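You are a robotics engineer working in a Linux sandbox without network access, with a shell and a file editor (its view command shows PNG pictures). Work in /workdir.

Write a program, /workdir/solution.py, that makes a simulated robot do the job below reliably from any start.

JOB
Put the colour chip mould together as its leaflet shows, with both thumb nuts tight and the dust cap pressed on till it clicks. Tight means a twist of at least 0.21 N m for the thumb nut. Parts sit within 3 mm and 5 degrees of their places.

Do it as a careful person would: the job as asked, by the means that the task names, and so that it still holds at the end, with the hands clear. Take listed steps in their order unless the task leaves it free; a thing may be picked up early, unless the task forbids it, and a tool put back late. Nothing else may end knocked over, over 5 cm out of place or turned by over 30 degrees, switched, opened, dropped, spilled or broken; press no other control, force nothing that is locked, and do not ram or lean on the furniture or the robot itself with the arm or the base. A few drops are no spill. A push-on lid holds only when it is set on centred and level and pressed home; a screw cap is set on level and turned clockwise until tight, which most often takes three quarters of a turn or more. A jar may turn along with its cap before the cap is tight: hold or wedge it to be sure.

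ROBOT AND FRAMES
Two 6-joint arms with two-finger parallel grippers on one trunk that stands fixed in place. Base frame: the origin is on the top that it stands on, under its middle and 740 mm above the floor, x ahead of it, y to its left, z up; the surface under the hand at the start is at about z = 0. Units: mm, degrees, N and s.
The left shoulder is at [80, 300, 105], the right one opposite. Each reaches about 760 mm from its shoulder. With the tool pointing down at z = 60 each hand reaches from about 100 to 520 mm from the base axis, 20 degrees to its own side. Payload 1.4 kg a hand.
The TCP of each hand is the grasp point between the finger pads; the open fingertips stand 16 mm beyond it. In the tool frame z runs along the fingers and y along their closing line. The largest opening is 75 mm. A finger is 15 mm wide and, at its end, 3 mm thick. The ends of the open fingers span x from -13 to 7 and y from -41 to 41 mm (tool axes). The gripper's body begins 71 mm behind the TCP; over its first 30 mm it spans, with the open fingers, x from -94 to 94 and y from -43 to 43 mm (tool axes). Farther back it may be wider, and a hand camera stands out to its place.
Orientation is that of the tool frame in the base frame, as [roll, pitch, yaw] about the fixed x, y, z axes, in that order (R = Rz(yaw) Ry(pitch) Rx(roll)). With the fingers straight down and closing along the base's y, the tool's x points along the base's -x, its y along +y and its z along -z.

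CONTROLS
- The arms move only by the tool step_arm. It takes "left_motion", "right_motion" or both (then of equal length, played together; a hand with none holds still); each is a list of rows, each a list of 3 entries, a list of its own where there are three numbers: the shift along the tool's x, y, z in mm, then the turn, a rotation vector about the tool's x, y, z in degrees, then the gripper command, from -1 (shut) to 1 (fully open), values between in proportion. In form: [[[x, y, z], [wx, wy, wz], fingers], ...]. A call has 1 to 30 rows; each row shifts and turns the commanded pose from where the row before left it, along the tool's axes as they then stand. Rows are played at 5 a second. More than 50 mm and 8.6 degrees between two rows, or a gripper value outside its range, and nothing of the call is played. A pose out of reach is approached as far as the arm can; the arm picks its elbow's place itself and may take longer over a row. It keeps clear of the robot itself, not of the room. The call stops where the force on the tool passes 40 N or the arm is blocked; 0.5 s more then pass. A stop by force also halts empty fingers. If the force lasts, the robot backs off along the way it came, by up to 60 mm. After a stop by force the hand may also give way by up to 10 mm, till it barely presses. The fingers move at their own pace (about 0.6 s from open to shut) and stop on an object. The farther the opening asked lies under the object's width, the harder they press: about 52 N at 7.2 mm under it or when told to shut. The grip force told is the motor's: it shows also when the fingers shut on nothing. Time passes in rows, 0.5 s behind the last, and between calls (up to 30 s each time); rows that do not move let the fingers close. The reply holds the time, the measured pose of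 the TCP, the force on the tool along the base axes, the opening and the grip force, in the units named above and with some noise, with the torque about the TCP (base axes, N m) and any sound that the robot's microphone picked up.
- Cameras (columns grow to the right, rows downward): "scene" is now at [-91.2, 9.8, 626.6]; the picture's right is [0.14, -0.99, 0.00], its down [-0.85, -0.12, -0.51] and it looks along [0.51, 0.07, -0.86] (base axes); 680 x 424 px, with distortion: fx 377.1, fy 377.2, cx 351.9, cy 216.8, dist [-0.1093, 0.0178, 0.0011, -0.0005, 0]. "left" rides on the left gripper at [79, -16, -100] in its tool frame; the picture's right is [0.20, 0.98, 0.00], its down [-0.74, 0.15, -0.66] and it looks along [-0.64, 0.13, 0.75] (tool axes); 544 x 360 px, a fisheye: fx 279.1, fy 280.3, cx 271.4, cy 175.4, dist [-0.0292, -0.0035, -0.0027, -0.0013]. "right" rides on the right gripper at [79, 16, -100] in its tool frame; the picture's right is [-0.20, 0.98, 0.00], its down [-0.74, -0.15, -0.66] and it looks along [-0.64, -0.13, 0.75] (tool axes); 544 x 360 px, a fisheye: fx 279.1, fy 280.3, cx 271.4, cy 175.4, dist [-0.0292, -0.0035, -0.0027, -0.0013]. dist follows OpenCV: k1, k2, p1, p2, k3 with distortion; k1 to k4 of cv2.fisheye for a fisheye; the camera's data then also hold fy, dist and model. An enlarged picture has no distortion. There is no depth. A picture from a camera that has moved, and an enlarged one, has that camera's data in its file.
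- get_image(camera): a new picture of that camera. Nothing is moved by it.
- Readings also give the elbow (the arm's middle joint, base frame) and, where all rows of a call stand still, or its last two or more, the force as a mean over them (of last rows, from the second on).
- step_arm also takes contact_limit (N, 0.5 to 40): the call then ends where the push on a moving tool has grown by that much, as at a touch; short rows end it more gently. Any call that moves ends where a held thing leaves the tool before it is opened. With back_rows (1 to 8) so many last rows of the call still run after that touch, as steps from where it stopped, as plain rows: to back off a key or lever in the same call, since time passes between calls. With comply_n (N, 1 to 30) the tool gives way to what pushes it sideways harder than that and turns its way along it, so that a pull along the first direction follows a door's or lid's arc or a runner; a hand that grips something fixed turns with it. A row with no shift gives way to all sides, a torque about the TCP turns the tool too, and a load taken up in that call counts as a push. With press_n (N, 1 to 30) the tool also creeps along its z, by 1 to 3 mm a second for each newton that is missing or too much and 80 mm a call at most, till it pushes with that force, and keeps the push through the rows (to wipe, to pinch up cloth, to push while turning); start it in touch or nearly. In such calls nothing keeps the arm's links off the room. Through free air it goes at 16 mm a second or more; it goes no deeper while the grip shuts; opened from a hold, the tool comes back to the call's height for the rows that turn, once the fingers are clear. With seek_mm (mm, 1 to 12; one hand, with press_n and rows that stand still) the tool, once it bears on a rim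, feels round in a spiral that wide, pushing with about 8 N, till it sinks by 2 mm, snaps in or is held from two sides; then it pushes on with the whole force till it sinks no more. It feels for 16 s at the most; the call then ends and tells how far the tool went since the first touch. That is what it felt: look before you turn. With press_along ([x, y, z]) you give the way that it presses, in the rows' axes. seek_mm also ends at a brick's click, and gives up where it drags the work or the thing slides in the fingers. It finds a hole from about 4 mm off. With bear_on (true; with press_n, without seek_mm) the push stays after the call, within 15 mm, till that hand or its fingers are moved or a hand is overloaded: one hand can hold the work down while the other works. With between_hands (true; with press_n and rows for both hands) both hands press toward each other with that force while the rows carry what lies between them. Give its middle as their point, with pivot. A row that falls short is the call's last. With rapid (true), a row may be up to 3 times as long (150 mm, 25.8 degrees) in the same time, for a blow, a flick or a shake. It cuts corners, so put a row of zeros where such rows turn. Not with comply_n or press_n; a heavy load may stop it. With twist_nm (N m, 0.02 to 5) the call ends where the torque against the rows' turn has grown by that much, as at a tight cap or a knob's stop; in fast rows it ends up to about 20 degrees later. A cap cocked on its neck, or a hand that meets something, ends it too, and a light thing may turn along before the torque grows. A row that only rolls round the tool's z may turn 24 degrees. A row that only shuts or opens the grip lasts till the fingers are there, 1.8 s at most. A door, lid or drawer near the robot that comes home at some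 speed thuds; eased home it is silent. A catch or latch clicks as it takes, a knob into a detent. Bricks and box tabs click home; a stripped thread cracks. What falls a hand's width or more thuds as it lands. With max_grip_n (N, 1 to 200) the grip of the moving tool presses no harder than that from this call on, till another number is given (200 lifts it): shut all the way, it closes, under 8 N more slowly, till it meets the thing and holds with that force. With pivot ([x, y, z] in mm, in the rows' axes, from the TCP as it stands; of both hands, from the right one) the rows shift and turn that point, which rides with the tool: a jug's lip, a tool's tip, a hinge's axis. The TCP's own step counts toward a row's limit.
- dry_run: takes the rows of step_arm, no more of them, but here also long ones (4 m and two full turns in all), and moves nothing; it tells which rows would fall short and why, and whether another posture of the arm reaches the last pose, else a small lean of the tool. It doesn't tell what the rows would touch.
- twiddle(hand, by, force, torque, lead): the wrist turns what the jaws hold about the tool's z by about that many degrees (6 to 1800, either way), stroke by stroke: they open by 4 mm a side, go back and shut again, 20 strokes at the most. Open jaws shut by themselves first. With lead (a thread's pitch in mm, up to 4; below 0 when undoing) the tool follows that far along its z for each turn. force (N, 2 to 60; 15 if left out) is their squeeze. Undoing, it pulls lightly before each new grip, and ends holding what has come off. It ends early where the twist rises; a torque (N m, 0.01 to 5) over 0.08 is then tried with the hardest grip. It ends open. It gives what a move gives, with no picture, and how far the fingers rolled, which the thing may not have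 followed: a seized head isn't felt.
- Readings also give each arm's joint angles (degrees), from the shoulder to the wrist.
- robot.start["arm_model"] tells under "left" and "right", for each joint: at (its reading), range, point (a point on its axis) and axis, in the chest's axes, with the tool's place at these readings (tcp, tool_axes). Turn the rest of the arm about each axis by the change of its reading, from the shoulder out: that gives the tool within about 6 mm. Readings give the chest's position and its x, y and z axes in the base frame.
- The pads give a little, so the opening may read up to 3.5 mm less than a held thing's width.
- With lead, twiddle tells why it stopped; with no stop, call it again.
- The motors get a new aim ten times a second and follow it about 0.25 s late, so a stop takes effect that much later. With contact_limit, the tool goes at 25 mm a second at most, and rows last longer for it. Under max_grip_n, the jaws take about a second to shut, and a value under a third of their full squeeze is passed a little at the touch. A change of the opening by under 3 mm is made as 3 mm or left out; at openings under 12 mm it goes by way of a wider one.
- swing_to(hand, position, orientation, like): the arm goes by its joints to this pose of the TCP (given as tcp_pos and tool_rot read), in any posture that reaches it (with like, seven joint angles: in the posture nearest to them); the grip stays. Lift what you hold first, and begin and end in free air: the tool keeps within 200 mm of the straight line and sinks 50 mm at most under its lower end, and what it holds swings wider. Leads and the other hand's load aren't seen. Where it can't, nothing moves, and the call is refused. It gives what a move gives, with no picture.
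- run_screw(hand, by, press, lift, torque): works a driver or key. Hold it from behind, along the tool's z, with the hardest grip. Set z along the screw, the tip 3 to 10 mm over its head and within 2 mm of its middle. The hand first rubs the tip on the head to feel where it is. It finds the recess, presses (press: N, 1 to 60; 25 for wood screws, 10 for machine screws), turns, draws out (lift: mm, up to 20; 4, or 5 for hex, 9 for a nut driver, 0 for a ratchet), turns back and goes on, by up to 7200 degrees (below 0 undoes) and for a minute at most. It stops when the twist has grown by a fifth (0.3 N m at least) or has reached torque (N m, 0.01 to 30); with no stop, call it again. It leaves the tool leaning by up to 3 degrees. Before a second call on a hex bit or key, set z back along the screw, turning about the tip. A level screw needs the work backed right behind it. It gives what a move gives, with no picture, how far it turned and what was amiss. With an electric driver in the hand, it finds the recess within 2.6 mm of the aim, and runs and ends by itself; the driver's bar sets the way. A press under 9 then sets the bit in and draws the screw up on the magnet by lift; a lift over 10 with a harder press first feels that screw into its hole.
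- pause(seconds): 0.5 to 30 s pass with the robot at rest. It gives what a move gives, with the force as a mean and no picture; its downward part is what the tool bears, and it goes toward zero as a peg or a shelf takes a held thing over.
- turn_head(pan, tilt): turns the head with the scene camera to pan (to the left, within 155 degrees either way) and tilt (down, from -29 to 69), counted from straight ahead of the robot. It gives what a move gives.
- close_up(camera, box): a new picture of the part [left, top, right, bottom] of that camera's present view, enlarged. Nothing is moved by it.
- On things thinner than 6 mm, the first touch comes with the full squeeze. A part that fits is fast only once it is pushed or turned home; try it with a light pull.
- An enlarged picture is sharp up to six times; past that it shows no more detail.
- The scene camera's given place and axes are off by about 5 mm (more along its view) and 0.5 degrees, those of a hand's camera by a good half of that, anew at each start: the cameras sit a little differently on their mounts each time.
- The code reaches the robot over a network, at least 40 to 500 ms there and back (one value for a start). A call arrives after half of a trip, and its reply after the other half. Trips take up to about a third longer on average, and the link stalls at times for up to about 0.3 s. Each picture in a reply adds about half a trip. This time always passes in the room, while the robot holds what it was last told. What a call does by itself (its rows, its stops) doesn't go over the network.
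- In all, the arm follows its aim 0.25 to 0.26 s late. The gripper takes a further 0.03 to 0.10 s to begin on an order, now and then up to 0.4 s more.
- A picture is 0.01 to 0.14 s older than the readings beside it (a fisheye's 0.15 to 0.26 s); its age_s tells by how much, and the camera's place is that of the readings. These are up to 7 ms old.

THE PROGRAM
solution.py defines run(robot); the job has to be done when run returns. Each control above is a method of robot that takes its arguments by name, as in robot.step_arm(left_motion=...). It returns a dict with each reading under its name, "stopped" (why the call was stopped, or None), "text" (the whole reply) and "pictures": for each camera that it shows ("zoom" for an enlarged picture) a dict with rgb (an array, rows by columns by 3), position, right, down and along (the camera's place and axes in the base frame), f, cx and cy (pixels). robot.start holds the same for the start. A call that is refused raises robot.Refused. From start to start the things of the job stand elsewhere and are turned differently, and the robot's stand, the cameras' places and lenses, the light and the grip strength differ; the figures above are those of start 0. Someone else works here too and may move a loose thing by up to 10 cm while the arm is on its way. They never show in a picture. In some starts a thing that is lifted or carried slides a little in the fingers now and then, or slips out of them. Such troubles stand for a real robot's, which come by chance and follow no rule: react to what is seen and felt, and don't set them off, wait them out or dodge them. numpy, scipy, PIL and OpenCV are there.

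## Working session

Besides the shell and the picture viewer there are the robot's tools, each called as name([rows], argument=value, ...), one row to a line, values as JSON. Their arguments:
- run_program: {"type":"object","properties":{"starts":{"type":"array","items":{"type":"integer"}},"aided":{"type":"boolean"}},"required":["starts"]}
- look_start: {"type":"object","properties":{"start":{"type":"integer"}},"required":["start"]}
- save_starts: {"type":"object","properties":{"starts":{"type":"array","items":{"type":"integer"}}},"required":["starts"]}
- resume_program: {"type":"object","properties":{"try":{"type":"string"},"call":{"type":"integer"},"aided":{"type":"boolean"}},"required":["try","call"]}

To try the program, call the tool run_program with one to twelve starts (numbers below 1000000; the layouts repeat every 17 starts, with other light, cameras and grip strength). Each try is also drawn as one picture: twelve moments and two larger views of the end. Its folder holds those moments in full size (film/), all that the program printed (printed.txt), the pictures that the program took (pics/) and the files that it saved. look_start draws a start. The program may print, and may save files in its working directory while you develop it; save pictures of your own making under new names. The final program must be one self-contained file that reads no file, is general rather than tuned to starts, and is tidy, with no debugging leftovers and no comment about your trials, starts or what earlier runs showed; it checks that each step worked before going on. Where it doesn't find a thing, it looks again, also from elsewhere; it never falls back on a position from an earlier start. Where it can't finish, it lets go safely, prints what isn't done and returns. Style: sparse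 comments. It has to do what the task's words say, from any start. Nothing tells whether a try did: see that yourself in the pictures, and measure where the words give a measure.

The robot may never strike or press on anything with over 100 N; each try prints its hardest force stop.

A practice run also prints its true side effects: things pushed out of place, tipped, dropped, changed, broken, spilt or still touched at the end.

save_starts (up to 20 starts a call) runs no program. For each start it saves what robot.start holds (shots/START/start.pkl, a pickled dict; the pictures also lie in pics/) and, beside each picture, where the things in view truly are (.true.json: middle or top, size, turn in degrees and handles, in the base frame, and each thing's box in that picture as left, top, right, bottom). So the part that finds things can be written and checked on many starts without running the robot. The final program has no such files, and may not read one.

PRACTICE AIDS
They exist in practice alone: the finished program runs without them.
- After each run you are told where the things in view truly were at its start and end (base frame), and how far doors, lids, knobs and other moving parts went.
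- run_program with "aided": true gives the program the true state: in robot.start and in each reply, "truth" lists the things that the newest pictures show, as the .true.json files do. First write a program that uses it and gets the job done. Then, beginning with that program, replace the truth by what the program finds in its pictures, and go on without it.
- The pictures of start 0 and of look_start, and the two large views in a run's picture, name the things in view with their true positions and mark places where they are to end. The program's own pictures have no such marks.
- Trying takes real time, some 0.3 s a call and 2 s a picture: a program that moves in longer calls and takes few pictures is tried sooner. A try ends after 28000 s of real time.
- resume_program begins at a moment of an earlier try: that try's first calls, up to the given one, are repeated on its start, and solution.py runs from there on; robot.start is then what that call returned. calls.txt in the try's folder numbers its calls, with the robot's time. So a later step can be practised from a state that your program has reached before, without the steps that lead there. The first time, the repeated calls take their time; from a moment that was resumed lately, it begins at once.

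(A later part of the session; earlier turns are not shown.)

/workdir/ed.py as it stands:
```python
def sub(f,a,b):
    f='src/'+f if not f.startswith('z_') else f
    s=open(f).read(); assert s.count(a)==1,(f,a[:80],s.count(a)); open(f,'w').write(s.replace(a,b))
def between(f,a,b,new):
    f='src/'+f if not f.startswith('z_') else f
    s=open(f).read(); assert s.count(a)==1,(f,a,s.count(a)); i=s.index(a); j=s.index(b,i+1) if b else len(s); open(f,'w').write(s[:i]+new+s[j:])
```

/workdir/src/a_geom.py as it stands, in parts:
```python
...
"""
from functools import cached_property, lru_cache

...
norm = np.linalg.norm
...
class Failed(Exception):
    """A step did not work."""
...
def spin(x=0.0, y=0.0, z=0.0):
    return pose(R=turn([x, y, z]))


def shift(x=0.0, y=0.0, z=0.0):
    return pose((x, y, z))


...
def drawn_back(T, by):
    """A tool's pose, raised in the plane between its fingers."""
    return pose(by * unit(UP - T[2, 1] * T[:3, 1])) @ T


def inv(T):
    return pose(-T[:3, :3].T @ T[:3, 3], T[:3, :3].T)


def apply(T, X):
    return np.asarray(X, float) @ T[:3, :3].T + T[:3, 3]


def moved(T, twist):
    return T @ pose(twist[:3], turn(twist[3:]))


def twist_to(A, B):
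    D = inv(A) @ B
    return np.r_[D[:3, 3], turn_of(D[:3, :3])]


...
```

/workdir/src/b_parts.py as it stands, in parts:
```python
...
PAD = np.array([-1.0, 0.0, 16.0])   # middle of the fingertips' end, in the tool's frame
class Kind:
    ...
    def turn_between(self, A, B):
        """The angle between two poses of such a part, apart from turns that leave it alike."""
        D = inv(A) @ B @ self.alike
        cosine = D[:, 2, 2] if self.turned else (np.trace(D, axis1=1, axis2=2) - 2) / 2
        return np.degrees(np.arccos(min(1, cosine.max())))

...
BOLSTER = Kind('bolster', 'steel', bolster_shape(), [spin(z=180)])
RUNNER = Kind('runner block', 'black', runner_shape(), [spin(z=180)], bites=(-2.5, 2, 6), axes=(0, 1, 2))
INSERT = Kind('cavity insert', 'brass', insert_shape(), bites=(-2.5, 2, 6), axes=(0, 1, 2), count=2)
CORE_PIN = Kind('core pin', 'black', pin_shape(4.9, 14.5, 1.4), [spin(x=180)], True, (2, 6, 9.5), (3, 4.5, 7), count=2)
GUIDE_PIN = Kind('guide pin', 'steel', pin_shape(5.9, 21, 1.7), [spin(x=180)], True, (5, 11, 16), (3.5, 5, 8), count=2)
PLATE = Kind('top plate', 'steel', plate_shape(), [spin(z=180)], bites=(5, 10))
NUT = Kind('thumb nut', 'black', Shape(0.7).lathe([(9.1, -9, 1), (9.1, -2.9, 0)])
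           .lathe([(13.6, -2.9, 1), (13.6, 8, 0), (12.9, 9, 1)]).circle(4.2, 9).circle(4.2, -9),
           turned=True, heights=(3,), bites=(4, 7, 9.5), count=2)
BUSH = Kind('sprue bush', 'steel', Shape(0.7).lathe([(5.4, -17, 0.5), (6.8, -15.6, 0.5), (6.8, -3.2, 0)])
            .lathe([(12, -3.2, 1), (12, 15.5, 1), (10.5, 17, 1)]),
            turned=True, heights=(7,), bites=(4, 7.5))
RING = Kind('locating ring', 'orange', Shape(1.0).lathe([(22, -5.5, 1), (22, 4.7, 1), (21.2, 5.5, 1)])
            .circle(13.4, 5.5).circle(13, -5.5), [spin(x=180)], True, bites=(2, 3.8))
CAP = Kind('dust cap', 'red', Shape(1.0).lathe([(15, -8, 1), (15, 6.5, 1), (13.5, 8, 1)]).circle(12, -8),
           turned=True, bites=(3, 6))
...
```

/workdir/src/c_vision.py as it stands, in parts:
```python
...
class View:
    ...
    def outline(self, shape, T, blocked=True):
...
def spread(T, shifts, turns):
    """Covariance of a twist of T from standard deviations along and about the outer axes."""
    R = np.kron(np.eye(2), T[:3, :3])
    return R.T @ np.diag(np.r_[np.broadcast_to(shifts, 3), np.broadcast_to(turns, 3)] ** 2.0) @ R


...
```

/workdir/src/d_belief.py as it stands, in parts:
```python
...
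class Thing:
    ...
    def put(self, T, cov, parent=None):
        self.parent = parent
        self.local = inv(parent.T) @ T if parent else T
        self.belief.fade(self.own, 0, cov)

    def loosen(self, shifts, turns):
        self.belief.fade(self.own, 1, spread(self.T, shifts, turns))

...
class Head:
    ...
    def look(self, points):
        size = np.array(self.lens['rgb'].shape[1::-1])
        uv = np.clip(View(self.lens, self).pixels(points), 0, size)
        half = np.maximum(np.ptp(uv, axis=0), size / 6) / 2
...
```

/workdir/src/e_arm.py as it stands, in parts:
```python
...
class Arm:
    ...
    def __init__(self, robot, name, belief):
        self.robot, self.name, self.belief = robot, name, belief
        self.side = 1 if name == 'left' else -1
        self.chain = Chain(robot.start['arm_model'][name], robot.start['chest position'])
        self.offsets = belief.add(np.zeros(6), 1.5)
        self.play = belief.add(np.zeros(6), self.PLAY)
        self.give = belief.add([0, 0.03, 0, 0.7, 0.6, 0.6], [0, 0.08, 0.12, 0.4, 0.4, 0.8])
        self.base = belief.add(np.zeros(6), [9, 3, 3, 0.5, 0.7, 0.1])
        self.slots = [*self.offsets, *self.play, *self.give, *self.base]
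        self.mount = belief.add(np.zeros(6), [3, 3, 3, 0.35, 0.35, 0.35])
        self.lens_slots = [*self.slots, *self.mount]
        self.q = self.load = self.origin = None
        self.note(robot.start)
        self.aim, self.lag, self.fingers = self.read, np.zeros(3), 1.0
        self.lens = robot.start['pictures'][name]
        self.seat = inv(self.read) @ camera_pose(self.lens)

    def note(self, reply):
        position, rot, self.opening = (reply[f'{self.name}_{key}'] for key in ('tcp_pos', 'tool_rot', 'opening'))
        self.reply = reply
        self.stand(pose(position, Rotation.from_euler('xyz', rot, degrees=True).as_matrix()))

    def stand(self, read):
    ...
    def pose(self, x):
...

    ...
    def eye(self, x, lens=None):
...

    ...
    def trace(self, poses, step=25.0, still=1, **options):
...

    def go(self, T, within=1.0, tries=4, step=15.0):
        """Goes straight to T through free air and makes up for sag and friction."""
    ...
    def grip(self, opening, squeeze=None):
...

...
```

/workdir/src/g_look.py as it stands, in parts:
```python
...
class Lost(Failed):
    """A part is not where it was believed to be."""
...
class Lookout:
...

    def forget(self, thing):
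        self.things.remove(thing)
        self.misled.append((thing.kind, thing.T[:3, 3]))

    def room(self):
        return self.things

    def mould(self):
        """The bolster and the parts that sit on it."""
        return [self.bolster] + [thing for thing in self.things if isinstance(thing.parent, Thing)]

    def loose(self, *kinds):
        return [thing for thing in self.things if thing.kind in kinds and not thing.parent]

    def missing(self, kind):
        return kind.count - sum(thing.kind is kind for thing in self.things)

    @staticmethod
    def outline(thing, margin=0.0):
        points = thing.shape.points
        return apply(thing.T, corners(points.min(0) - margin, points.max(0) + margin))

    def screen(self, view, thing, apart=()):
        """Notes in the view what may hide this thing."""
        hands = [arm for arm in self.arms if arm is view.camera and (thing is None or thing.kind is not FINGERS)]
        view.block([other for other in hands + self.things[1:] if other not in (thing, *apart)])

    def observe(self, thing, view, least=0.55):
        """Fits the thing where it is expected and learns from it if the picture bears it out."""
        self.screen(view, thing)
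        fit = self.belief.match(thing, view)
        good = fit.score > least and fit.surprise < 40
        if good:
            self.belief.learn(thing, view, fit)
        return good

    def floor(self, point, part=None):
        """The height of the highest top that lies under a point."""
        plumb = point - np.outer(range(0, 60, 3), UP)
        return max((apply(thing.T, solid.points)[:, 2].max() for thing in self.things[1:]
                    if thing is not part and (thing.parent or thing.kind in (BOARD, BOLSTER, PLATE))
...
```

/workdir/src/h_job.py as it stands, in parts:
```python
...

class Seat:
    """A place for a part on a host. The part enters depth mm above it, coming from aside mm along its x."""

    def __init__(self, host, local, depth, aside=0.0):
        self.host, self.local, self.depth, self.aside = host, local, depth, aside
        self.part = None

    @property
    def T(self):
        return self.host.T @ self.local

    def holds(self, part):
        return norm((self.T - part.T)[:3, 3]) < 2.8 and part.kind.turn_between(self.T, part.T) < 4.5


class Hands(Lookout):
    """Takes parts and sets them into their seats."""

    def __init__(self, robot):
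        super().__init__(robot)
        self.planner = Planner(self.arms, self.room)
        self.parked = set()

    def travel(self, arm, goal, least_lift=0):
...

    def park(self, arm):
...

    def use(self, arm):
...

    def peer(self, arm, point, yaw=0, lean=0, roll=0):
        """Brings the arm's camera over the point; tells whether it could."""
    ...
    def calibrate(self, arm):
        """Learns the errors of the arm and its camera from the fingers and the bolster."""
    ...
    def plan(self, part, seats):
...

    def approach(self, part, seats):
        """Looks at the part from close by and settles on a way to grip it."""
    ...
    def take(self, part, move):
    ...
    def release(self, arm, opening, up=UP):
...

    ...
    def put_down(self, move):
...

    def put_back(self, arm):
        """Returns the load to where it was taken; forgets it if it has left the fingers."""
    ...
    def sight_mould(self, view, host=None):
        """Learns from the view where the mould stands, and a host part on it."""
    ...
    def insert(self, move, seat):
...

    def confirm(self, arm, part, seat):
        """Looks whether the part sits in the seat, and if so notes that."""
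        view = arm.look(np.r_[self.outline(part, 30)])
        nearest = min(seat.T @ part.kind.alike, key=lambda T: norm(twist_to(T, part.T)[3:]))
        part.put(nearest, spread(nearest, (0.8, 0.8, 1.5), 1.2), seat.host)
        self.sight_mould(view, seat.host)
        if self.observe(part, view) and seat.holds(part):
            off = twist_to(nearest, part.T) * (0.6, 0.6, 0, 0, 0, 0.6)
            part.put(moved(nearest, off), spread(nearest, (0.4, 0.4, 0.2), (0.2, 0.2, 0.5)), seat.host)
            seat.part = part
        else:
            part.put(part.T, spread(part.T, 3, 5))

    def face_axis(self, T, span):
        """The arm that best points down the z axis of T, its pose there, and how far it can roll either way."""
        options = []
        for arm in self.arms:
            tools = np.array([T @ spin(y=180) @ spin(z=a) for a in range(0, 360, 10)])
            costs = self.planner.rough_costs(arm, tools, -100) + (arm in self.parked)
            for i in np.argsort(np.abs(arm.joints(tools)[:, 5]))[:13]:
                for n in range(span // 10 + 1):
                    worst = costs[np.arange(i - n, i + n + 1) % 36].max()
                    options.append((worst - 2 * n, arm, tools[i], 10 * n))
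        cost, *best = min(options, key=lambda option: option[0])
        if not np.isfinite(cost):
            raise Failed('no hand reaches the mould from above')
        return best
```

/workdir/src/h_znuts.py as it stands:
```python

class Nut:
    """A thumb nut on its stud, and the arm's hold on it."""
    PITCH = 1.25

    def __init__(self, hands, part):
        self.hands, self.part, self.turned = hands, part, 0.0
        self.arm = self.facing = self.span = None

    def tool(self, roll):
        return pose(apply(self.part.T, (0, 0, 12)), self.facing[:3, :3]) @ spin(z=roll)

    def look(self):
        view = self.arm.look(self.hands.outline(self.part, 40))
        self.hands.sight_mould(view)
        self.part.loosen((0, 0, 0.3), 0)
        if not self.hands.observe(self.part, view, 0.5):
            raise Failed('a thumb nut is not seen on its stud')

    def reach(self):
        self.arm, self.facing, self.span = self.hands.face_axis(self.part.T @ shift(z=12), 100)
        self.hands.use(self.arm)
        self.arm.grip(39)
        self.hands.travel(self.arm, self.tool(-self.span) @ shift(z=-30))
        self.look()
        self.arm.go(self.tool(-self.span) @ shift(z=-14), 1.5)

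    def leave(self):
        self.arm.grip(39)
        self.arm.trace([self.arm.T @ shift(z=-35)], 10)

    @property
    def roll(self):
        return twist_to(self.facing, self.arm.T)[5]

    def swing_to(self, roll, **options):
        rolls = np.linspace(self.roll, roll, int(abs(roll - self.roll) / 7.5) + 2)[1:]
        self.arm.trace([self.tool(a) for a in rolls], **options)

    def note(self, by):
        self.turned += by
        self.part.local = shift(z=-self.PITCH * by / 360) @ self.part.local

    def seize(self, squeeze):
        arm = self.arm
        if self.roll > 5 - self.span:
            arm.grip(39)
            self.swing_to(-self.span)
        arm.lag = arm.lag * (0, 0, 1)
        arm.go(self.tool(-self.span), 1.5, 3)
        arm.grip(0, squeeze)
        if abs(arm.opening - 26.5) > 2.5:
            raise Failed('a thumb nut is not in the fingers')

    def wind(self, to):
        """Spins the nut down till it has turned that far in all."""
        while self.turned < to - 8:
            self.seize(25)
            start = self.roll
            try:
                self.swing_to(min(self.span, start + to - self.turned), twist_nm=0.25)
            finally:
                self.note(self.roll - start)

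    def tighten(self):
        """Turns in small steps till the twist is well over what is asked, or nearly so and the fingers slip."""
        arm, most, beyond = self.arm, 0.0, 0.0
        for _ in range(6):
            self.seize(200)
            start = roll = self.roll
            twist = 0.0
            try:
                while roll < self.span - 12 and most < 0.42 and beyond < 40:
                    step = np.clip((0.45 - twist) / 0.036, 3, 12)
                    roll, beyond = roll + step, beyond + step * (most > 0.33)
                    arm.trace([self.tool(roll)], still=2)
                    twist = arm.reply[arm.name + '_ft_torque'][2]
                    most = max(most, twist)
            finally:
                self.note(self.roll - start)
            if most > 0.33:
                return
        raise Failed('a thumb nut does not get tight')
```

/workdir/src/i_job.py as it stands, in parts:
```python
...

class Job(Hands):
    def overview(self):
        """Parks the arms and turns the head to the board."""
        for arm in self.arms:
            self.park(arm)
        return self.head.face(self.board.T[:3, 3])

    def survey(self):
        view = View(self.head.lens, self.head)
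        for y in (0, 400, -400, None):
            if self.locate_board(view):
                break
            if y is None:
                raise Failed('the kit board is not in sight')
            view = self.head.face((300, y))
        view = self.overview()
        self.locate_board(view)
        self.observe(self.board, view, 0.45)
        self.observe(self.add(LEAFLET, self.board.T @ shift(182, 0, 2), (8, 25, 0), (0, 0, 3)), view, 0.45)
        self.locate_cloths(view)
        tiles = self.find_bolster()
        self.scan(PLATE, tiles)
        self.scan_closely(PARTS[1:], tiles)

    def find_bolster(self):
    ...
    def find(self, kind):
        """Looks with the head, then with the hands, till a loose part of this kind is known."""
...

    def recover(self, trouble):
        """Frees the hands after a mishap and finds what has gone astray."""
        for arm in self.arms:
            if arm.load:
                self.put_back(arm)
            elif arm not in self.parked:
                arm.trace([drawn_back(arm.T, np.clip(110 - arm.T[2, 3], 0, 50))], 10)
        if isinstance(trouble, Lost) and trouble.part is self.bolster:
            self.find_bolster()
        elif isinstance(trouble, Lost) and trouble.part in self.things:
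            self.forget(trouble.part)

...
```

View /workdir/runs/020_start22/film.png

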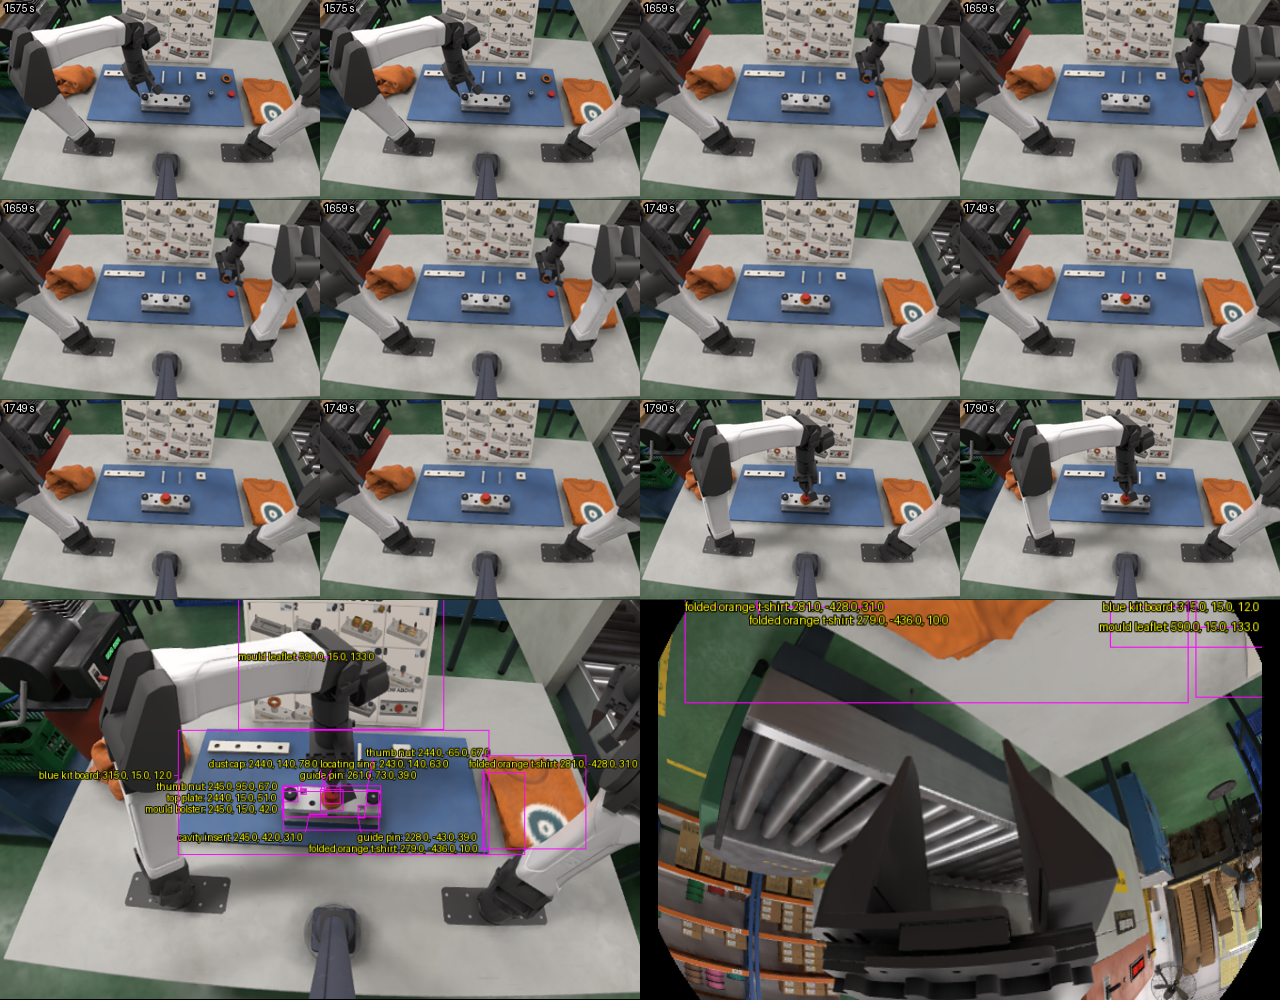

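```bash
cd /workdir
grep -v "  go \|  grip\|  o[0-9]" runs/018_start22/log.txt | cut -c1-200 | head -120; sed -n '/^def _resumed/,$p' runs/018_start22/solution.py | tail -60 | cut -c1-220 | grep -v _STATE
```

```text
   25 ARM left 100
   27   TRUTH [('ster', [245.0, 15.0, 42.0], -90.0), ('late', [245.0, 15.0, 51.0], -90.0), (' nut', [245.0, -65.0, 74.0], -59.0), (' nut', [245.0, 95.0, 74.0], -95.0)]
  378 TURNED 2089.3053540998753 [80.  -0.  37.3]
  380   TRUTH [('ster', [245.0, 15.0, 42.0], -90.0), ('late', [245.0, 15.0, 51.0], -90.0), (' nut', [245.0, -65.0, 74.0], -59.0), (' nut', [245.0, 95.0, 67.0], -21.0)]
  405 ARM right 100
  406   TRUTH [('ster', [245.0, 15.0, 42.0], -90.0), ('late', [245.0, 15.0, 51.0], -90.0), (' nut', [245.0, -65.0, 74.0], -59.0), (' nut', [245.0, 95.0, 67.0], -21.0)]
  781 TURNED 2089.9051544806453 [-79.6  -0.2  36.7]
  783   TRUTH [('ster', [245.0, 15.0, 42.0], -90.0), ('late', [244.0, 15.0, 51.0], -90.0), (' nut', [245.0, -65.0, 67.0], 16.0), (' nut', [245.0, 95.0, 67.0], -21.0)]
  786 STATE wound 711
  804   TRUTH [('ster', [245.0, 15.0, 42.0], -90.0), ('late', [244.0, 15.0, 51.0], -90.0), (' nut', [245.0, -65.0, 67.0], 16.0), (' nut', [245.0, 95.0, 67.0], -21.0)]
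  810    turned 2095.9 off [0.6 0.3 0.7] rolllag 0.0 F [-0.1, 0.4, 1.0] M [-0.06, 0.07, -0.01] 26.2
  815    turned 2101.4 off [0.6 0.4 0.6] rolllag 0.5 F [-0.3, -2.0, -0.4] M [0.18, 0.08, 0.03] 26.2
  820    turned 2107.7 off [0.7 0.3 0.7] rolllag 0.2 F [0.0, -1.1, 0.7] M [0.03, 0.03, 0.04] 26.2
  826    turned 2113.5 off [0.9 0.4 0.7] rolllag 0.4 F [0.4, -0.1, 0.0] M [-0.32, 0.28, 0.02] 26.2
  832    turned 2119.4 off [1.1 0.  0.7] rolllag 0.5 F [-0.4, -0.6, 0.5] M [0.05, -0.06, 0.05] 26.2
  838    turned 2125.5 off [1.1 0.  0.7] rolllag 0.4 F [-0.7, -1.2, 0.2] M [-0.06, -0.01, 0.02] 26.2
  843    turned 2131.7 off [0.9 0.2 0.6] rolllag 0.2 F [-1.1, -1.1, -0.2] M [0.17, 0.1, -0.01] 26.2
  848    turned 2137.5 off [0.9 0.3 0.6] rolllag 0.4 F [-0.6, -0.3, 0.2] M [-0.04, 0.06, 0.06] 26.2
  853    turned 2143.3 off [1.  0.1 0.6] rolllag 0.6 F [-0.7, -1.3, 0.3] M [0.06, -0.13, 0.05] 26.2
  858    turned 2149.2 off [0.8 0.2 0.7] rolllag 0.7 F [0.3, -0.4, -1.1] M [-0.15, 0.18, 0.01] 26.2
  863    turned 2155.3 off [1.  0.2 0.6] rolllag 0.6 F [-0.9, -0.7, 0.5] M [-0.21, 0.04, 0.04] 26.2
  869    turned 2161.3 off [0.8 0.4 0.7] rolllag 0.6 F [-0.9, -1.8, -0.2] M [0.2, 0.03, 0.0] 26.2
  873    turned 2167.0 off [0.5 0.6 0.6] rolllag 0.9 F [1.1, -0.6, 1.4] M [0.16, 0.28, 0.07] 26.2
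  878    turned 2173.4 off [1.  0.4 0.6] rolllag 0.5 F [-0.6, -0.2, 0.1] M [-0.15, -0.18, 0.05] 26.2
  883    turned 2179.1 off [1.  0.5 0.6] rolllag 0.8 F [0.3, -0.3, 0.2] M [-0.23, -0.11, 0.07] 26.2
  888    turned 2184.5 off [1.1 0.5 0.5] rolllag 1.4 F [0.3, -0.3, -0.6] M [-0.01, -0.02, 0.1] 26.2
  892    turned 2190.5 off [1.1 0.5 0.6] rolllag 1.4 F [-0.1, -0.3, 0.2] M [0.04, -0.06, 0.13] 26.2
  897    turned 2195.4 off [1.1 0.6 0.6] rolllag 2.6 F [1.0, -0.9, 0.0] M [0.09, -0.02, 0.18] 26.2
  902    turned 2200.8 off [1.  0.5 0.6] rolllag 3.2 F [0.9, -0.8, 0.6] M [-0.04, -0.06, 0.32] 26.2
  904   TRUTH [('ster', [245.0, 15.0, 42.0], -90.0), ('late', [244.0, 15.0, 51.0], -90.0), (' nut', [245.0, -65.0, 67.0], -94.0), (' nut', [245.0, 95.0, 67.0], -21.0)]
  911   TRUTH [('ster', [245.0, 15.0, 42.0], -90.0), ('late', [244.0, 15.0, 51.0], -90.0), (' nut', [245.0, -65.0, 67.0], -95.0), (' nut', [245.0, 95.0, 67.0], -21.0)]
  939   TRUTH [('ster', [245.0, 15.0, 42.0], -90.0), ('late', [244.0, 15.0, 51.0], -90.0), (' nut', [245.0, -65.0, 67.0], -95.0), (' nut', [245.0, 95.0, 67.0], -21.0)]
  945    turned 2094.8 off [-0.9 -0.7 -1.2] rolllag 0.5 F [-2.4, 0.1, 0.2] M [-0.06, -0.25, 0.05] 26.9
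  951    turned 2100.9 off [-1.  -0.5 -1.2] rolllag 0.4 F [-1.4, 0.3, -0.7] M [-0.26, -0.22, 0.06] 26.9
  956    turned 2106.2 off [-1.3 -0.4 -1.2] rolllag 1.1 F [-2.1, 0.9, -1.2] M [-0.18, -0.14, 0.09] 26.9
  960    turned 2112.2 off [-1.7 -0.6 -1.5] rolllag 1.1 F [-2.2, 1.0, -0.1] M [-0.33, 0.02, 0.09] 26.9
  964    turned 2117.9 off [-1.9 -0.6 -1.4] rolllag 1.4 F [-2.5, 1.6, 0.0] M [-0.23, -0.07, 0.11] 26.9
  969    turned 2123.5 off [-2.  -0.4 -1.2] rolllag 1.8 F [-0.7, 0.6, 0.7] M [-0.3, 0.04, 0.15] 26.9
  974    turned 2129.3 off [-1.5 -0.1 -1.3] rolllag 2.0 F [-0.6, -1.2, 1.8] M [0.08, 0.1, 0.16] 26.9
  978    turned 2135.3 off [-2.1 -0.2 -1.1] rolllag 2.1 F [-0.6, 0.2, -0.7] M [0.09, -0.03, 0.16] 26.9
  984    turned 2141.1 off [-2.  -0.  -1.1] rolllag 2.2 F [-1.6, -0.7, 0.6] M [0.2, -0.02, 0.14] 26.9
  990    turned 2147.1 off [-2.   0.2 -1.1] rolllag 2.2 F [-1.1, 0.0, -0.1] M [0.01, 0.07, 0.19] 26.9
  995    turned 2153.1 off [-1.9  0.3 -1.1] rolllag 2.2 F [-1.2, 0.2, 0.0] M [-0.05, 0.08, 0.2] 26.9
 1000    turned 2158.6 off [-1.8  0.3 -1.1] rolllag 2.7 F [-0.9, -0.3, -0.3] M [0.02, 0.1, 0.24] 26.9
 1004    turned 2164.3 off [-1.8  0.4 -1. ] rolllag 3.0 F [1.0, -0.5, -0.5] M [-0.21, 0.25, 0.25] 26.9
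 1009    turned 2170.4 off [-1.6  0.6 -1.1] rolllag 2.9 F [-0.6, 0.5, -0.7] M [-0.03, 0.11, 0.27] 26.9
 1014    turned 2175.9 off [-1.4  0.7 -1.2] rolllag 3.4 F [-0.1, 0.4, 0.7] M [-0.04, 0.09, 0.33] 26.9
 1018    turned 2181.6 off [-1.4  0.7 -1. ] rolllag 3.7 F [0.0, -0.6, -0.2] M [0.1, -0.11, 0.37] 26.9
 1024    turned 2187.2 off [-1.2  0.7 -0.9] rolllag 4.1 F [-1.7, -0.3, 0.5] M [0.07, -0.33, 0.4] 26.9
 1030    turned 2192.7 off [-0.9  0.9 -0.8] rolllag 4.6 F [-2.4, -0.9, 0.0] M [0.16, -0.05, 0.49] 26.9
 1032   TRUTH [('ster', [245.0, 15.0, 42.0], -90.0), ('late', [245.0, 15.0, 51.0], -90.0), (' nut', [245.0, -65.0, 67.0], -95.0), (' nut', [245.0, 95.0, 67.0], -122.0)]
 1039   TRUTH [('ster', [245.0, 15.0, 42.0], -90.0), ('late', [245.0, 15.0, 51.0], -90.0), (' nut', [245.0, -65.0, 67.0], -95.0), (' nut', [245.0, 95.0, 67.0], -122.0)]
 1068   TRUTH [('ster', [245.0, 15.0, 42.0], -90.0), ('late', [245.0, 15.0, 51.0], -90.0), (' nut', [245.0, -65.0, 67.0], -95.0), (' nut', [245.0, 95.0, 67.0], -122.0)]
 1072    turned 2201.5 off [0.6 0.6 0. ] rolllag 2.3 F [0.4, -2.2, -1.3] M [0.07, -0.04, 0.35] 26.7
 1077    turned 2203.6 off [ 0.6  1.2 -0.1] rolllag 3.2 F [2.1, -0.4, 1.1] M [-0.16, 0.15, 0.43] 26.9
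 1081    turned 2206.8 off [ 0.8  0.8 -0.1] rolllag 3.0 F [-0.2, -1.1, -0.6] M [0.0, -0.01, 0.41] 26.9
 1086    turned 2209.8 off [ 0.7  0.9 -0.1] rolllag 3.0 F [0.0, -0.3, 0.0] M [-0.16, 0.05, 0.34] 26.7
 1091    turned 2213.2 off [ 0.4  1.3 -0.1] rolllag 2.6 F [-0.4, -0.4, -0.8] M [-0.25, 0.1, 0.28] 26.7
 1097    turned 2216.9 off [-0.   1.5 -0.3] rolllag 1.9 F [0.5, -0.1, 0.0] M [-0.19, 0.05, 0.13] 26.2
 1102    turned 2219.7 off [-0.2  1.8 -0.3] rolllag 2.1 F [0.2, -0.2, 0.5] M [-0.21, 0.11, 0.23] 26.0
 1107    turned 2221.6 off [-0.1  2.5 -0. ] rolllag 3.2 F [0.0, 0.5, -0.7] M [-0.06, 0.1, 0.39] 26.0
 1112    turned 2223.3 off [-0.3  2.8 -0.1] rolllag 4.5 F [0.6, -1.5, -0.6] M [0.04, -0.04, 0.57] 26.0
 1113   TRUTH [('ster', [245.0, 15.0, 42.0], -90.0), ('late', [245.0, 15.0, 51.0], -90.0), (' nut', [245.0, -65.0, 67.0], -96.0), (' nut', [245.0, 95.0, 67.0], -122.0)]
 1119   TRUTH [('ster', [245.0, 15.0, 42.0], -90.0), ('late', [245.0, 15.0, 51.0], -90.0), (' nut', [244.0, -65.0, 67.0], -96.0), (' nut', [245.0, 95.0, 67.0], -122.0)]
 1152   TRUTH [('ster', [245.0, 15.0, 42.0], -90.0), ('late', [245.0, 15.0, 51.0], -90.0), (' nut', [244.0, -65.0, 67.0], -96.0), (' nut', [245.0, 95.0, 67.0], -122.0)]
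 1156    turned 2193.6 off [-0.7 -0.4 -0.3] rolllag 2.1 F [-0.4, 0.1, 0.0] M [0.02, 0.05, 0.21] 26.2
 1160    turned 2195.5 off [-0.8 -0.6 -0.3] rolllag 3.2 F [-0.3, -1.7, -1.1] M [0.19, 0.17, 0.32] 26.2
 1165    turned 2197.7 off [-0.9 -0.6 -0.3] rolllag 4.0 F [0.2, -1.6, -0.1] M [0.42, 0.26, 0.45] 26.2
 1171    turned 2200.4 off [-0.8 -0.5 -0.3] rolllag 4.3 F [-0.6, -2.5, 1.0] M [0.48, 0.25, 0.45] 26.2
 1177    turned 2203.1 off [-0.6 -0.3 -0.4] rolllag 4.6 F [0.1, -1.6, 0.7] M [0.4, 0.22, 0.48] 26.2
 1179   TRUTH [('ster', [245.0, 15.0, 42.0], -90.0), ('late', [245.0, 15.0, 51.0], -90.0), (' nut', [244.0, -65.0, 67.0], -96.0), (' nut', [246.0, 95.0, 67.0], -127.0)]
 1186   TRUTH [('ster', [245.0, 15.0, 42.0], -90.0), ('late', [245.0, 15.0, 51.0], -90.0), (' nut', [244.0, -65.0, 67.0], -96.0), (' nut', [246.0, 95.0, 67.0], -127.0)]
 1186 STATE tight 828
 1201   TRUTH [('ster', [245.0, 15.0, 42.0], -90.0), ('late', [245.0, 15.0, 51.0], -90.0), (' nut', [244.0, -65.0, 67.0], -96.0), (' nut', [246.0, 95.0, 67.0], -127.0)]
 1206    turned 2204.8 off [-0.8 -0.2 -0.2] rolllag 1.3 F [-0.8, 0.2, -0.1] M [-0.07, -0.11, 0.12] 26.5
 1212    turned 2206.9 off [-0.6  0.  -0.2] rolllag 2.2 F [-0.5, -0.5, 0.1] M [0.18, 0.3, 0.22] 26.2
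 1218    turned 2209.3 off [-0.2  0.3 -0.4] rolllag 2.8 F [-1.5, -1.6, 0.3] M [0.27, 0.24, 0.25] 26.0
 1223    turned 2211.3 off [-0.1  0.2 -0.3] rolllag 3.8 F [-0.4, -2.4, 0.0] M [0.23, 0.1, 0.43] 26.0
 1228    turned 2213.3 off [-0.2  0.1 -0.3] rolllag 4.8 F [-0.9, -2.5, 0.3] M [0.43, 0.37, 0.55] 26.2
 1234    turned 2215.9 off [-0.1  0.2 -0.4] rolllag 5.2 F [0.1, -2.2, -0.4] M [0.4, 0.38, 0.55] 26.2
 1239    turned 2218.9 off [ 0.2  0.1 -0.4] rolllag 5.2 F [-1.9, 0.3, 0.8] M [-0.17, 0.02, 0.66] 26.2
 1244    turned 2221.7 off [ 0.5  0.2 -0.4] rolllag 5.4 F [-1.3, -1.5, -0.8] M [0.38, 0.12, 0.57] 26.5
 1249    turned 2224.5 off [ 0.9  0.2 -0.4] rolllag 5.5 F [0.3, -1.5, -0.4] M [0.4, 0.26, 0.6] 26.7
 1253    turned 2228.2 off [ 1.3 -0.1 -0.4] rolllag 4.8 F [-0.3, -0.7, -0.3] M [0.38, 0.17, 0.47] 26.7
 1258    turned 2231.6 off [ 1.2 -0.2 -0.5] rolllag 4.4 F [0.1, -0.3, 0.4] M [0.36, 0.19, 0.44] 26.9
 1263    turned 2235.3 off [ 1.4 -0.2 -0.5] rolllag 3.7 F [0.9, -1.5, 0.1] M [0.42, 0.25, 0.4] 26.9
 1267    turned 2238.5 off [ 1.7 -0.4 -0.6] rolllag 3.5 F [1.1, -0.5, -0.1] M [0.32, 0.15, 0.31] 26.7
 1272    turned 2242.4 off [ 1.2 -0.6 -0.1] rolllag 2.6 F [0.2, -0.9, -0.2] M [0.35, 0.14, 0.22] 26.5
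 1278    turned 2245.6 off [ 1.  -0.8 -0.1] rolllag 2.5 F [-0.3, -0.7, 0.9] M [0.31, 0.14, 0.19] 26.2
 1284    turned 2248.0 off [ 1.2 -0.9 -0. ] rolllag 3.1 F [-0.2, -0.8, 0.3] M [-0.1, 0.03, 0.32] 26.0
 1289    turned 2249.6 off [ 1.5 -0.9 -0.1] rolllag 4.5 F [-0.5, -0.4, 0.5] M [0.2, 0.12, 0.46] 26.0
 1293    turned 2251.3 off [ 1.8 -1.  -0.1] rolllag 5.8 F [0.2, -1.7, -0.5] M [0.52, 0.13, 0.59] 26.0
 1298    turned 2253.9 off [ 2.  -1.2 -0.2] rolllag 6.2 F [-0.8, -1.6, 0.7] M [0.31, 0.11, 0.68] 26.2
 1303    turned 2257.0 off [ 2.7 -1.4 -0.1] rolllag 6.1 F [0.8, -2.4, 0.5] M [0.44, 0.1, 0.65] 26.2
 1307    turned 2260.3 off [ 3.1 -1.9 -0. ] rolllag 5.8 F [1.1, -2.3, 0.3] M [0.38, 0.1, 0.61] 26.5
 1312    turned 2263.8 off [ 3.6 -2.1  0. ] rolllag 5.2 F [0.2, -2.0, -0.1] M [0.09, 0.02, 0.52] 26.7
 1317    turned 2269.4 off [ 4.3 -3.   0.1] rolllag 2.6 F [0.2, -0.8, 0.1] M [0.32, 0.06, 0.2] 26.2
 1322    turned 2272.3 off [ 4.9 -3.4 -0.1] rolllag 2.7 F [0.3, -1.1, -0.4] M [0.11, -0.08, 0.26] 25.8
 1324   TRUTH [('ster', [245.0, 15.0, 42.0], -91.0), ('late', [245.0, 15.0, 51.0], -91.0), (' nut', [244.0, -65.0, 67.0], -96.0), (' nut', [246.0, 95.0, 67.0], -139.0)]
 1330   TRUTH [('ster', [245.0, 15.0, 42.0], -91.0), ('late', [245.0, 15.0, 51.0], -91.0), (' nut', [244.0, -65.0, 67.0], -96.0), (' nut', [246.0, 95.0, 67.0], -139.0)]
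 1330 shrink [('top plate', np.float64(0.1)), ('cavity insert', np.float64(0.0)), ('cavity insert', np.float64(0.0)), ('locating ring', np.float64(0.0)), ('dust cap', np.float64(0.0)), ('runner block'
def _resumed(job): job.build()
_fill=Job.fill
def _fill2(s,kind,seats):
    done=s.__dict__.setdefault('done',{})
    if kind.name not in done:
        _dump(s,'before '+kind.name);done[kind.name]=_fill(s,kind,seats);_dump(s,'after '+kind.name)
    return done[kind.name]
Job.fill=_fill2
_TROUBLES=[0]
def _cap(s,t):
    _TROUBLES[0]+=1
    if _TROUBLES[0]>_MAXT: raise SystemExit('too many troubles')
_MAXT=4
_wrap(Job,'recover',before=_cap)
def _note(r,s,reply):
    for line in reply.get('text','').split('\n'):
        if 'sound' in line or 'heard' in line or 'click' in line: _p('  SOUND',line)
    if reply.get('stopped'): _p('  STOPPED',reply['stopped'])
_wrap(Arm,'note',_note)
_wrap(Hands,'calibrate',lambda r,s,arm:_p('CAL',arm.name,s.belief.x[arm.lens_slots]))
def _truthcheck(r,s):
    th=[t for t in s.robot.get_image(camera='scene').get('truth',[]) if 'centre' in t]
    tb=[t for t in th if 'bolster' in t['name']]
    out='SURVEY missing %s'%[k.name for k in PARTS if s.missing(k)]
    if tb:
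        off=s.bolster.T[:3,3]-(np.array(tb[0]['centre'])-(0,0,12));out+=' off %s'%off
        for p in s.loose(*PARTS):
            d=min([norm(p.T[:3,3]-off-t['centre']) for t in th if t['name']==p.kind.name]+[999])
            if d>15: out+=' FALSE %s %s'%(p.kind.name,p.T[:3,3])
    _p(out)
_wrap(Job,'survey',_truthcheck)
def _scanned(r,s,kind,views,*a,**k):
    if views and isinstance(views[0].camera,Head): _p('scan',kind.name,len(views),[p.T[:3,3].round().tolist() for p in s.loose(kind)])
_wrap(Lookout,'scan',_scanned)

def _truth(job,arm):
    th=job.robot.get_image(camera=arm.name)['truth']
    _p('  TRUTH',[(t['name'][-4:],t['centre'],t.get('yaw')) for t in th if t['name'] in ('thumb nut','mould bolster','top plate')])
def _steps(job,n,limit,step=6,most=25):
    n.reach();n.seize(200);arm=n.arm;start=n.roll;_truth(job,arm)
    for i in range(1,most):
        arm.trace([n.tool(start+step*i)],still=2);M=arm.reply[arm.name+'_ft_torque']
        _p('   turned %.1f'%(n.turned+n.roll-start),'off',arm.T[:3,3]-n.tool(0)[:3,3],'rolllag %.1f'%twist_to(arm.read,arm.aim)[5],'F',arm.reply[arm.name+'_contact_force'],'M',M,arm.opening)
        if M[2]>limit: break
    _truth(job,arm);n.note(n.roll-start);n.leave();_truth(job,arm)
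def _resumed(job):
    for t in job.belief.things: t.shrink=job.belief.add([0],0.25/t.kind.radius*(t.kind in PARTS))
    job.nuts=A,B=[Nut(job,p) for p in job.done['thumb nut']]
    for n in job.nuts:
        n.reach();_p('ARM',n.arm.name,n.span);_truth(job,n.arm);n.wind(2090);n.arm.grip(39);n.look();_p('TURNED',n.turned,n.part.local[:3,3]);_truth(job,n.arm);n.leave()
    _dump(job,'wound')
    _steps(job,B,.25);_steps(job,A,.45);_steps(job,B,.45,3);_steps(job,A,.45,3)
    _dump(job,'tight')
    _steps(job,A,1.2,3)
    _p('shrink',[(t.kind.name,round(100*job.belief.x[t.shrink][0],1)) for t in job.things if t.kind in PARTS])
```

```bash
cd /workdir && cat > e1.py <<'E'
from ed import *
between('h_job.py','class Seat:','class Hands','''class Seat:
    """A place for a part on what fills another seat. It enters depth mm above it, from aside mm along its x."""

    def __init__(self, kind, under, local, depth, aside=0.0):
        self.kind, self.under, self.local, self.depth, self.aside = kind, under, local, depth, aside
        self.part = None

    @property
    def host(self):
        return self.under.part

    @property
    def T(self):
        return self.host.T @ self.local

    def miss(self, part):
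        """How many mm and degrees the part is off this seat."""
        return np.array([norm((self.T - part.T)[:3, 3]), self.kind.turn_between(self.T, part.T)])


''')
between('h_job.py','    def confirm(','    def face_axis','''    def confirm(self, arm, part, seat):
        """Looks whether the part sits in the seat, and notes what it finds."""
        view = arm.look(self.outline(part, 30))
        nearest = min(seat.T @ part.kind.alike, key=lambda T: norm(twist_to(T, part.T)[3:]))
        part.put(nearest, spread(nearest, (0.8, 0.8, 1.5), 1.2), seat.host)
        seat.part = None
        try:
            self.sight_mould(view, seat.host)
            if self.observe(part, view) and (seat.miss(part) < (2.8, 4.5)).all():
                seat.part = part
        finally:
            if seat.part:
                T = moved(nearest := seat.T @ inv(seat.T) @ nearest, twist_to(nearest, part.T) * (0.6, 0.6, 0, 0, 0, 0.6))
                part.put(T, spread(T, (0.4, 0.4, 0.2), (0.2, 0.2, 0.5)), seat.host)
            else:
                part.put(part.T, spread(part.T, 3, 5))
        return seat.part is part

''')
E
echo
```

```text
(no output)
```

```bash
cd /workdir && cat > e1.py <<'E'
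from ed import *
between('h_job.py','class Seat:','class Hands','''class Seat:
    """A place for a part on what fills another seat. It enters depth mm above it, from aside mm along its x."""

    def __init__(self, kind, under, local, depth, aside=0.0):
        self.kind, self.under, self.local, self.depth, self.aside = kind, under, local, depth, aside
        self.part = None

    @property
    def host(self):
        return self.under.part

    @property
    def T(self):
        return self.host.T @ self.local

    def has(self, part, mm, degrees):
        return norm((self.T - part.T)[:3, 3]) < mm and self.kind.turn_between(self.T, part.T) < degrees


''')
between('h_job.py','    def confirm(','    def face_axis','''    def confirm(self, view, part, seat, least=0.55):
        """Looks whether the part sits in the seat, and notes what it finds."""
        self.sight_mould(view, seat.host)
        home = min(seat.local @ part.kind.alike, key=lambda T: norm(twist_to(seat.host.T @ T, part.T)[3:]))
        part.put(seat.host.T @ home, spread(home, (0.8, 0.8, 1.5), 1.2), seat.host)
        seat.part = part if self.observe(part, view, least) and seat.has(part, 2.8, 4.5) else None
        if seat.part:
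            T = seat.host.T @ moved(home, twist_to(home, part.local) * (0.6, 0.6, 0, 0, 0, 0.6))
            part.put(T, spread(T, (0.4, 0.4, 0.2), (0.2, 0.2, 0.5)), seat.host)
        else:
            part.put(part.T, spread(part.T, 3, 5))
        return seat.part

    def views_of(self, thing):
        """Yields pictures of the thing from several sides."""
        for yaw, lean in ((0, 10), (70, 0), (-70, 0)):
            for arm in sorted(self.arms, key=lambda arm: arm in self.parked):
                if self.peer(arm, thing.T[:3, 3], yaw, lean):
                    yield arm.look(self.outline(thing, max(0, 50 - thing.kind.radius)))
                    break

''')
between('h_znuts.py','class Nut:','    def leave','''class Nut:
    """A thumb nut on its stud, and the arm's hold on it."""
    PITCH = 1.25
    TRAVEL = 2120   # degrees from the stud's end to just short of the plate

    def __init__(self, hands, seat):
        self.hands, self.seat, self.part, self.turned = hands, seat, seat.part, 0.0
        self.arm = self.facing = self.span = None

    def tool(self, roll):
        return pose(apply(self.part.T, (0, 0, 12)), self.facing[:3, :3]) @ spin(z=roll)

    def look(self):
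        """Checks that the nut has come down as far as it was turned."""
        view = self.arm.look(self.hands.outline(self.part, 40))
        self.hands.sight_mould(view)
        for doubt in (0.2, 3):
            self.part.loosen((0.2, 0.2, doubt), 0)
            if self.hands.observe(self.part, view, 0.5):
                seen = (self.seat.local - self.part.local)[2, 3] / self.PITCH * 360
                self.turned = seen if abs(seen - self.turned) > 400 else self.turned
                return
        raise Lost(self.part)

    def work(self, tight):
        """Winds the nut down, and tightens it if asked to."""
        self.arm, self.facing, self.span = self.hands.face_axis(self.part.T @ shift(z=12), 100)
        self.hands.use(self.arm)
        self.arm.grip(39)
        self.hands.travel(self.arm, self.tool(-self.span) @ shift(z=-30))
        self.look()
        self.arm.go(self.tool(-self.span) @ shift(z=-14), 1.5)
        self.wind()
        if tight:
            self.tighten()
        self.arm.grip(39)
        self.arm.trace([self.arm.T @ shift(z=-35)], 10)
        self.look()
        return self.turned > self.TRAVEL - 500

''')
between('h_znuts.py','    def leave','    @property','')
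between('h_znuts.py','    def seize',None,'''    def seize(self, squeeze):
        arm = self.arm
        if self.roll > 5 - self.span:
            arm.grip(39)
            self.swing_to(-self.span)
            self.look()
        arm.lag = arm.lag * (0, 0, 1)
        arm.go(self.tool(-self.span), 1.5, 3)
        arm.grip(0, squeeze)
        if abs(arm.opening - 26.5) > 2.5:
            raise Failed('a thumb nut is not in the fingers')

    def wind(self):
        for _ in range(3 * self.TRAVEL // (2 * self.span)):
            if self.turned > self.TRAVEL - 10:
                return
            self.seize(25)
            start = self.roll
            try:
                self.swing_to(min(self.span, start + max(0, self.TRAVEL - self.turned)), twist_nm=0.25)
            except Failed:
                if self.turned + self.roll - start > self.TRAVEL - 400:
                    return
            finally:
                self.note(self.roll - start)
        raise Failed('a thumb nut does not run down')

    def tighten(self):
        """Turns in small steps till the twist is well over what is asked, or nearly so and the fingers slip."""
        arm, most, beyond = self.arm, 0.0, 0.0
        for _ in range(6):
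            self.seize(200)
            start = roll = self.roll
            twist = 0.0
            try:
                while roll < self.span - 12 and most < 0.42 and beyond < 40:
                    step = np.clip((0.45 - twist) / 0.036, 3, 12)
                    roll, beyond = roll + step, beyond + step * (most > 0.33)
                    arm.trace([self.tool(roll)], still=2)
                    twist = arm.reply[arm.name + '_ft_torque'][2]
                    most = max(most, twist)
            finally:
                self.note(self.roll - start)
            if most > 0.42 or beyond >= 40:
                return
        raise Failed('a thumb nut does not get tight')
''')
sub('e_arm.py','''        self.reply = reply
''','''        self.reply = reply
        self.snapped |= any(word in str(reply.get('heard')) for word in ('snap', 'click'))
''')
sub('e_arm.py','''        self.q = self.load = self.origin = None
''','''        self.q = self.load = self.origin = None
        self.snapped = False
''')
sub('g_look.py','''    def forget(self, thing):
        self.things.remove(thing)
        self.misled.append((thing.kind, thing.T[:3, 3]))
''','''    def forget(self, thing):
        for other in [other for other in self.things if other.parent is thing]:
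            self.forget(other)
        self.things.remove(thing)
        self.misled.append((thing.kind, thing.T[:3, 3]))
''')
sub('i_job.py','''class Job(Hands):
''','''class Job(Hands):
    def __init__(self, robot):
        super().__init__(robot)
        ends = np.eye(4), spin(z=180)
        self.base = base = Seat(BOLSTER, None, np.eye(4), 0)
        inserts = [Seat(INSERT, base, end @ shift(28.5, 0, 1), 12, 3.5) for end in ends]
        plate = Seat(PLATE, base, shift(z=21), 32.3)
        bush = Seat(BUSH, plate, shift(z=10.2), 13.8)
        self.seats = [Seat(RUNNER, base, shift(z=1), 12), *inserts,
                      *(Seat(CORE_PIN, insert, shift(9.3, 11, 12), 14) for insert in inserts),
                      *(Seat(GUIDE_PIN, base, end @ shift(58, -16, 9), 12) for end in ends), plate,
                      *(Seat(NUT, base, end @ shift(80, 0, 44.4), 10.9) for end in ends), bush,
                      Seat(RING, bush, shift(z=2.3), 20.2), Seat(CAP, bush, shift(z=18.8), 6.2)]
        self.reviewed = self.clicked = False
        self.nuts, self.turns = {}, 0

''')
between('i_job.py','    def recover(',None,'''    def forget(self, thing):
        super().forget(thing)
        for seat in self.seats:
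            if seat.part is thing:
                seat.part = None

    def free_hands(self):
        for arm in self.arms:
            if arm.load:
                self.put_back(arm)
            elif arm not in self.parked:
                arm.grip(min(75, arm.opening + 10))
                arm.trace([drawn_back(arm.T, np.clip(130 - arm.T[2, 3], 0, 50))], 10)

    def recover(self, trouble):
        """Frees the hands after a mishap and finds what has gone astray."""
        self.free_hands()
        if isinstance(trouble, Lost) and trouble.part is self.bolster:
            self.find_bolster()
        elif isinstance(trouble, Lost) and trouble.part in self.things:
            self.forget(trouble.part)

    def install(self, kind, seats):
        """Brings a part of this kind one move nearer to one of the seats."""
        self.find(kind)
        for part in self.loose(kind):
            for seat in seats:
                if seat.has(part, 9, 15) and any(self.confirm(view, part, seat) for view in self.views_of(part)):
                    return
        part = min(self.loose(kind), key=lambda part: self.plan(part, seats).cost)
        move = self.approach(part, seats)
        self.take(part, move)
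        if move.seat is None:
            return self.put_down(move)
        arm, seat = move.arm, seats[move.seat]
        arm.snapped = False
        self.insert(move, seat)
        self.release(arm, move.opening[1], seat.T[:3, 2])
        self.clicked = kind is CAP and arm.snapped
        self.confirm(arm.look(self.outline(part, 30)), part, seat)

    def review(self):
        """Checks that all parts set so far are still in their seats."""
        doubtful = [seat for seat in self.seats if seat.part]
        for view in self.views_of(self.bolster):
            self.sight_mould(view)
            for seat in doubtful:
                seat.part.loosen(0.3, 0.3)
            doubtful = [seat for seat in doubtful if not (self.observe(seat.part, view, 0.5) and seat.has(seat.part, 3, 5))]
            if not doubtful:
                break
        for seat in doubtful:
            if seat.part:
                self.forget(seat.part)
        self.reviewed = not doubtful

    def screw_down(self, seats):
        """Winds both nuts nearly home before either is tightened, so that the plate stays level."""
        seat = seats[self.turns % 2]
        if seat.part not in self.nuts:
            self.nuts[seat.part] = Nut(self, seat)
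        self.turns += self.nuts[seat.part].work(tight=self.turns > 0)

    def press(self, cap):
        """Presses the cap with the shut fingers, harder and harder, till it snaps on."""
        arm, facing, _ = self.face_axis(cap.T @ shift(z=24), 0)

        def at(depth):
            return pose(apply(cap.T, (0, 0, 8 - depth)), facing[:3, :3]) @ pose(-PAD)

        def look():
            view = arm.look(self.outline(cap, 45))
            self.sight_mould(view)
            cap.loosen((0.5, 0.5, 1), 0.5)
            if not self.observe(cap, view):
                raise Lost(cap)

        self.use(arm)
        arm.grip(0, 200)
        self.travel(arm, at(-30))
        look()
        arm.go(at(-10), 1.5)
        arm.go(at(-2), 0.7)
        arm.snapped, rest = False, arm.reply[arm.name + '_contact_force'][2]
        for depth in range(8, 100, 6):
            arm.trace([at(depth)], 3, still=2)
            if arm.snapped or arm.reply[arm.name + '_contact_force'][2] > min(35, rest + 31):
                break
        self.clicked = arm.snapped
        arm.trace([at(-30)], 8)
        look()

    def next_step(self):
        """What is to be done next, in the leaflet's order, and the way to do it."""
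        nuts = [seat for seat in self.seats if seat.kind is NUT]
        for seat in self.seats:
            if seat.kind is BUSH and self.turns < 4:
                return f'turning the thumb nuts, round {self.turns + 1}', lambda: self.screw_down(nuts)
            if seat.kind is PLATE and not self.reviewed:
                return 'checking the parts under the top plate', self.review
            if not seat.part:
                seats = [other for other in self.seats if other.kind is seat.kind and not other.part]
                self.turns *= seat.kind is not NUT
                return f'setting in the {seat.kind.name}', lambda: self.install(seat.kind, seats)
        if not self.clicked:
            return 'pressing the dust cap on', lambda: self.press(self.seats[-1].part)

    def build(self):
        tries, trouble = Counter(), None
        while step := self.next_step():
            name, action = step
            tries[name] += 1
            if tries[name] > 16:
                raise Failed(f'{name} and all after it ({trouble})')
            try:
                if trouble:
                    trouble = self.recover(trouble)
                else:
                    action()
            except (Failed, self.robot.Refused) as failure:
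                trouble = failure

    def assemble(self):
        self.survey()
        self.base.part = self.bolster
        for arm in self.arms:
            self.calibrate(arm)
        self.build()

    def withdraw(self):
        self.free_hands()
        for arm in self.arms:
            self.park(arm)


def run(robot):
    job = Job(robot)
    try:
        job.assemble()
        print('The mould is together, its nuts are tight and the cap has clicked.')
    except (Failed, robot.Refused) as trouble:
        print('Not done:', trouble)
    try:
        job.withdraw()
    except (Failed, robot.Refused) as trouble:
        print('The hands are not parked:', trouble)
''')
sub('a_geom.py','from functools','from collections import Counter\nfrom functools')
E
python3 e1.py && ./build.sh && sed -n '/def screw_down/,/def press/p' src/i_job.py
```

```text
    def screw_down(self, seats):
        """Winds both nuts nearly home before either is tightened, so that the plate stays level."""
        seat = seats[self.turns % 2]
        if seat.part not in self.nuts:
            self.nuts[seat.part] = Nut(self, seat)
        self.turns += self.nuts[seat.part].work(tight=self.turns > 0)

    def press(self, cap):
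```

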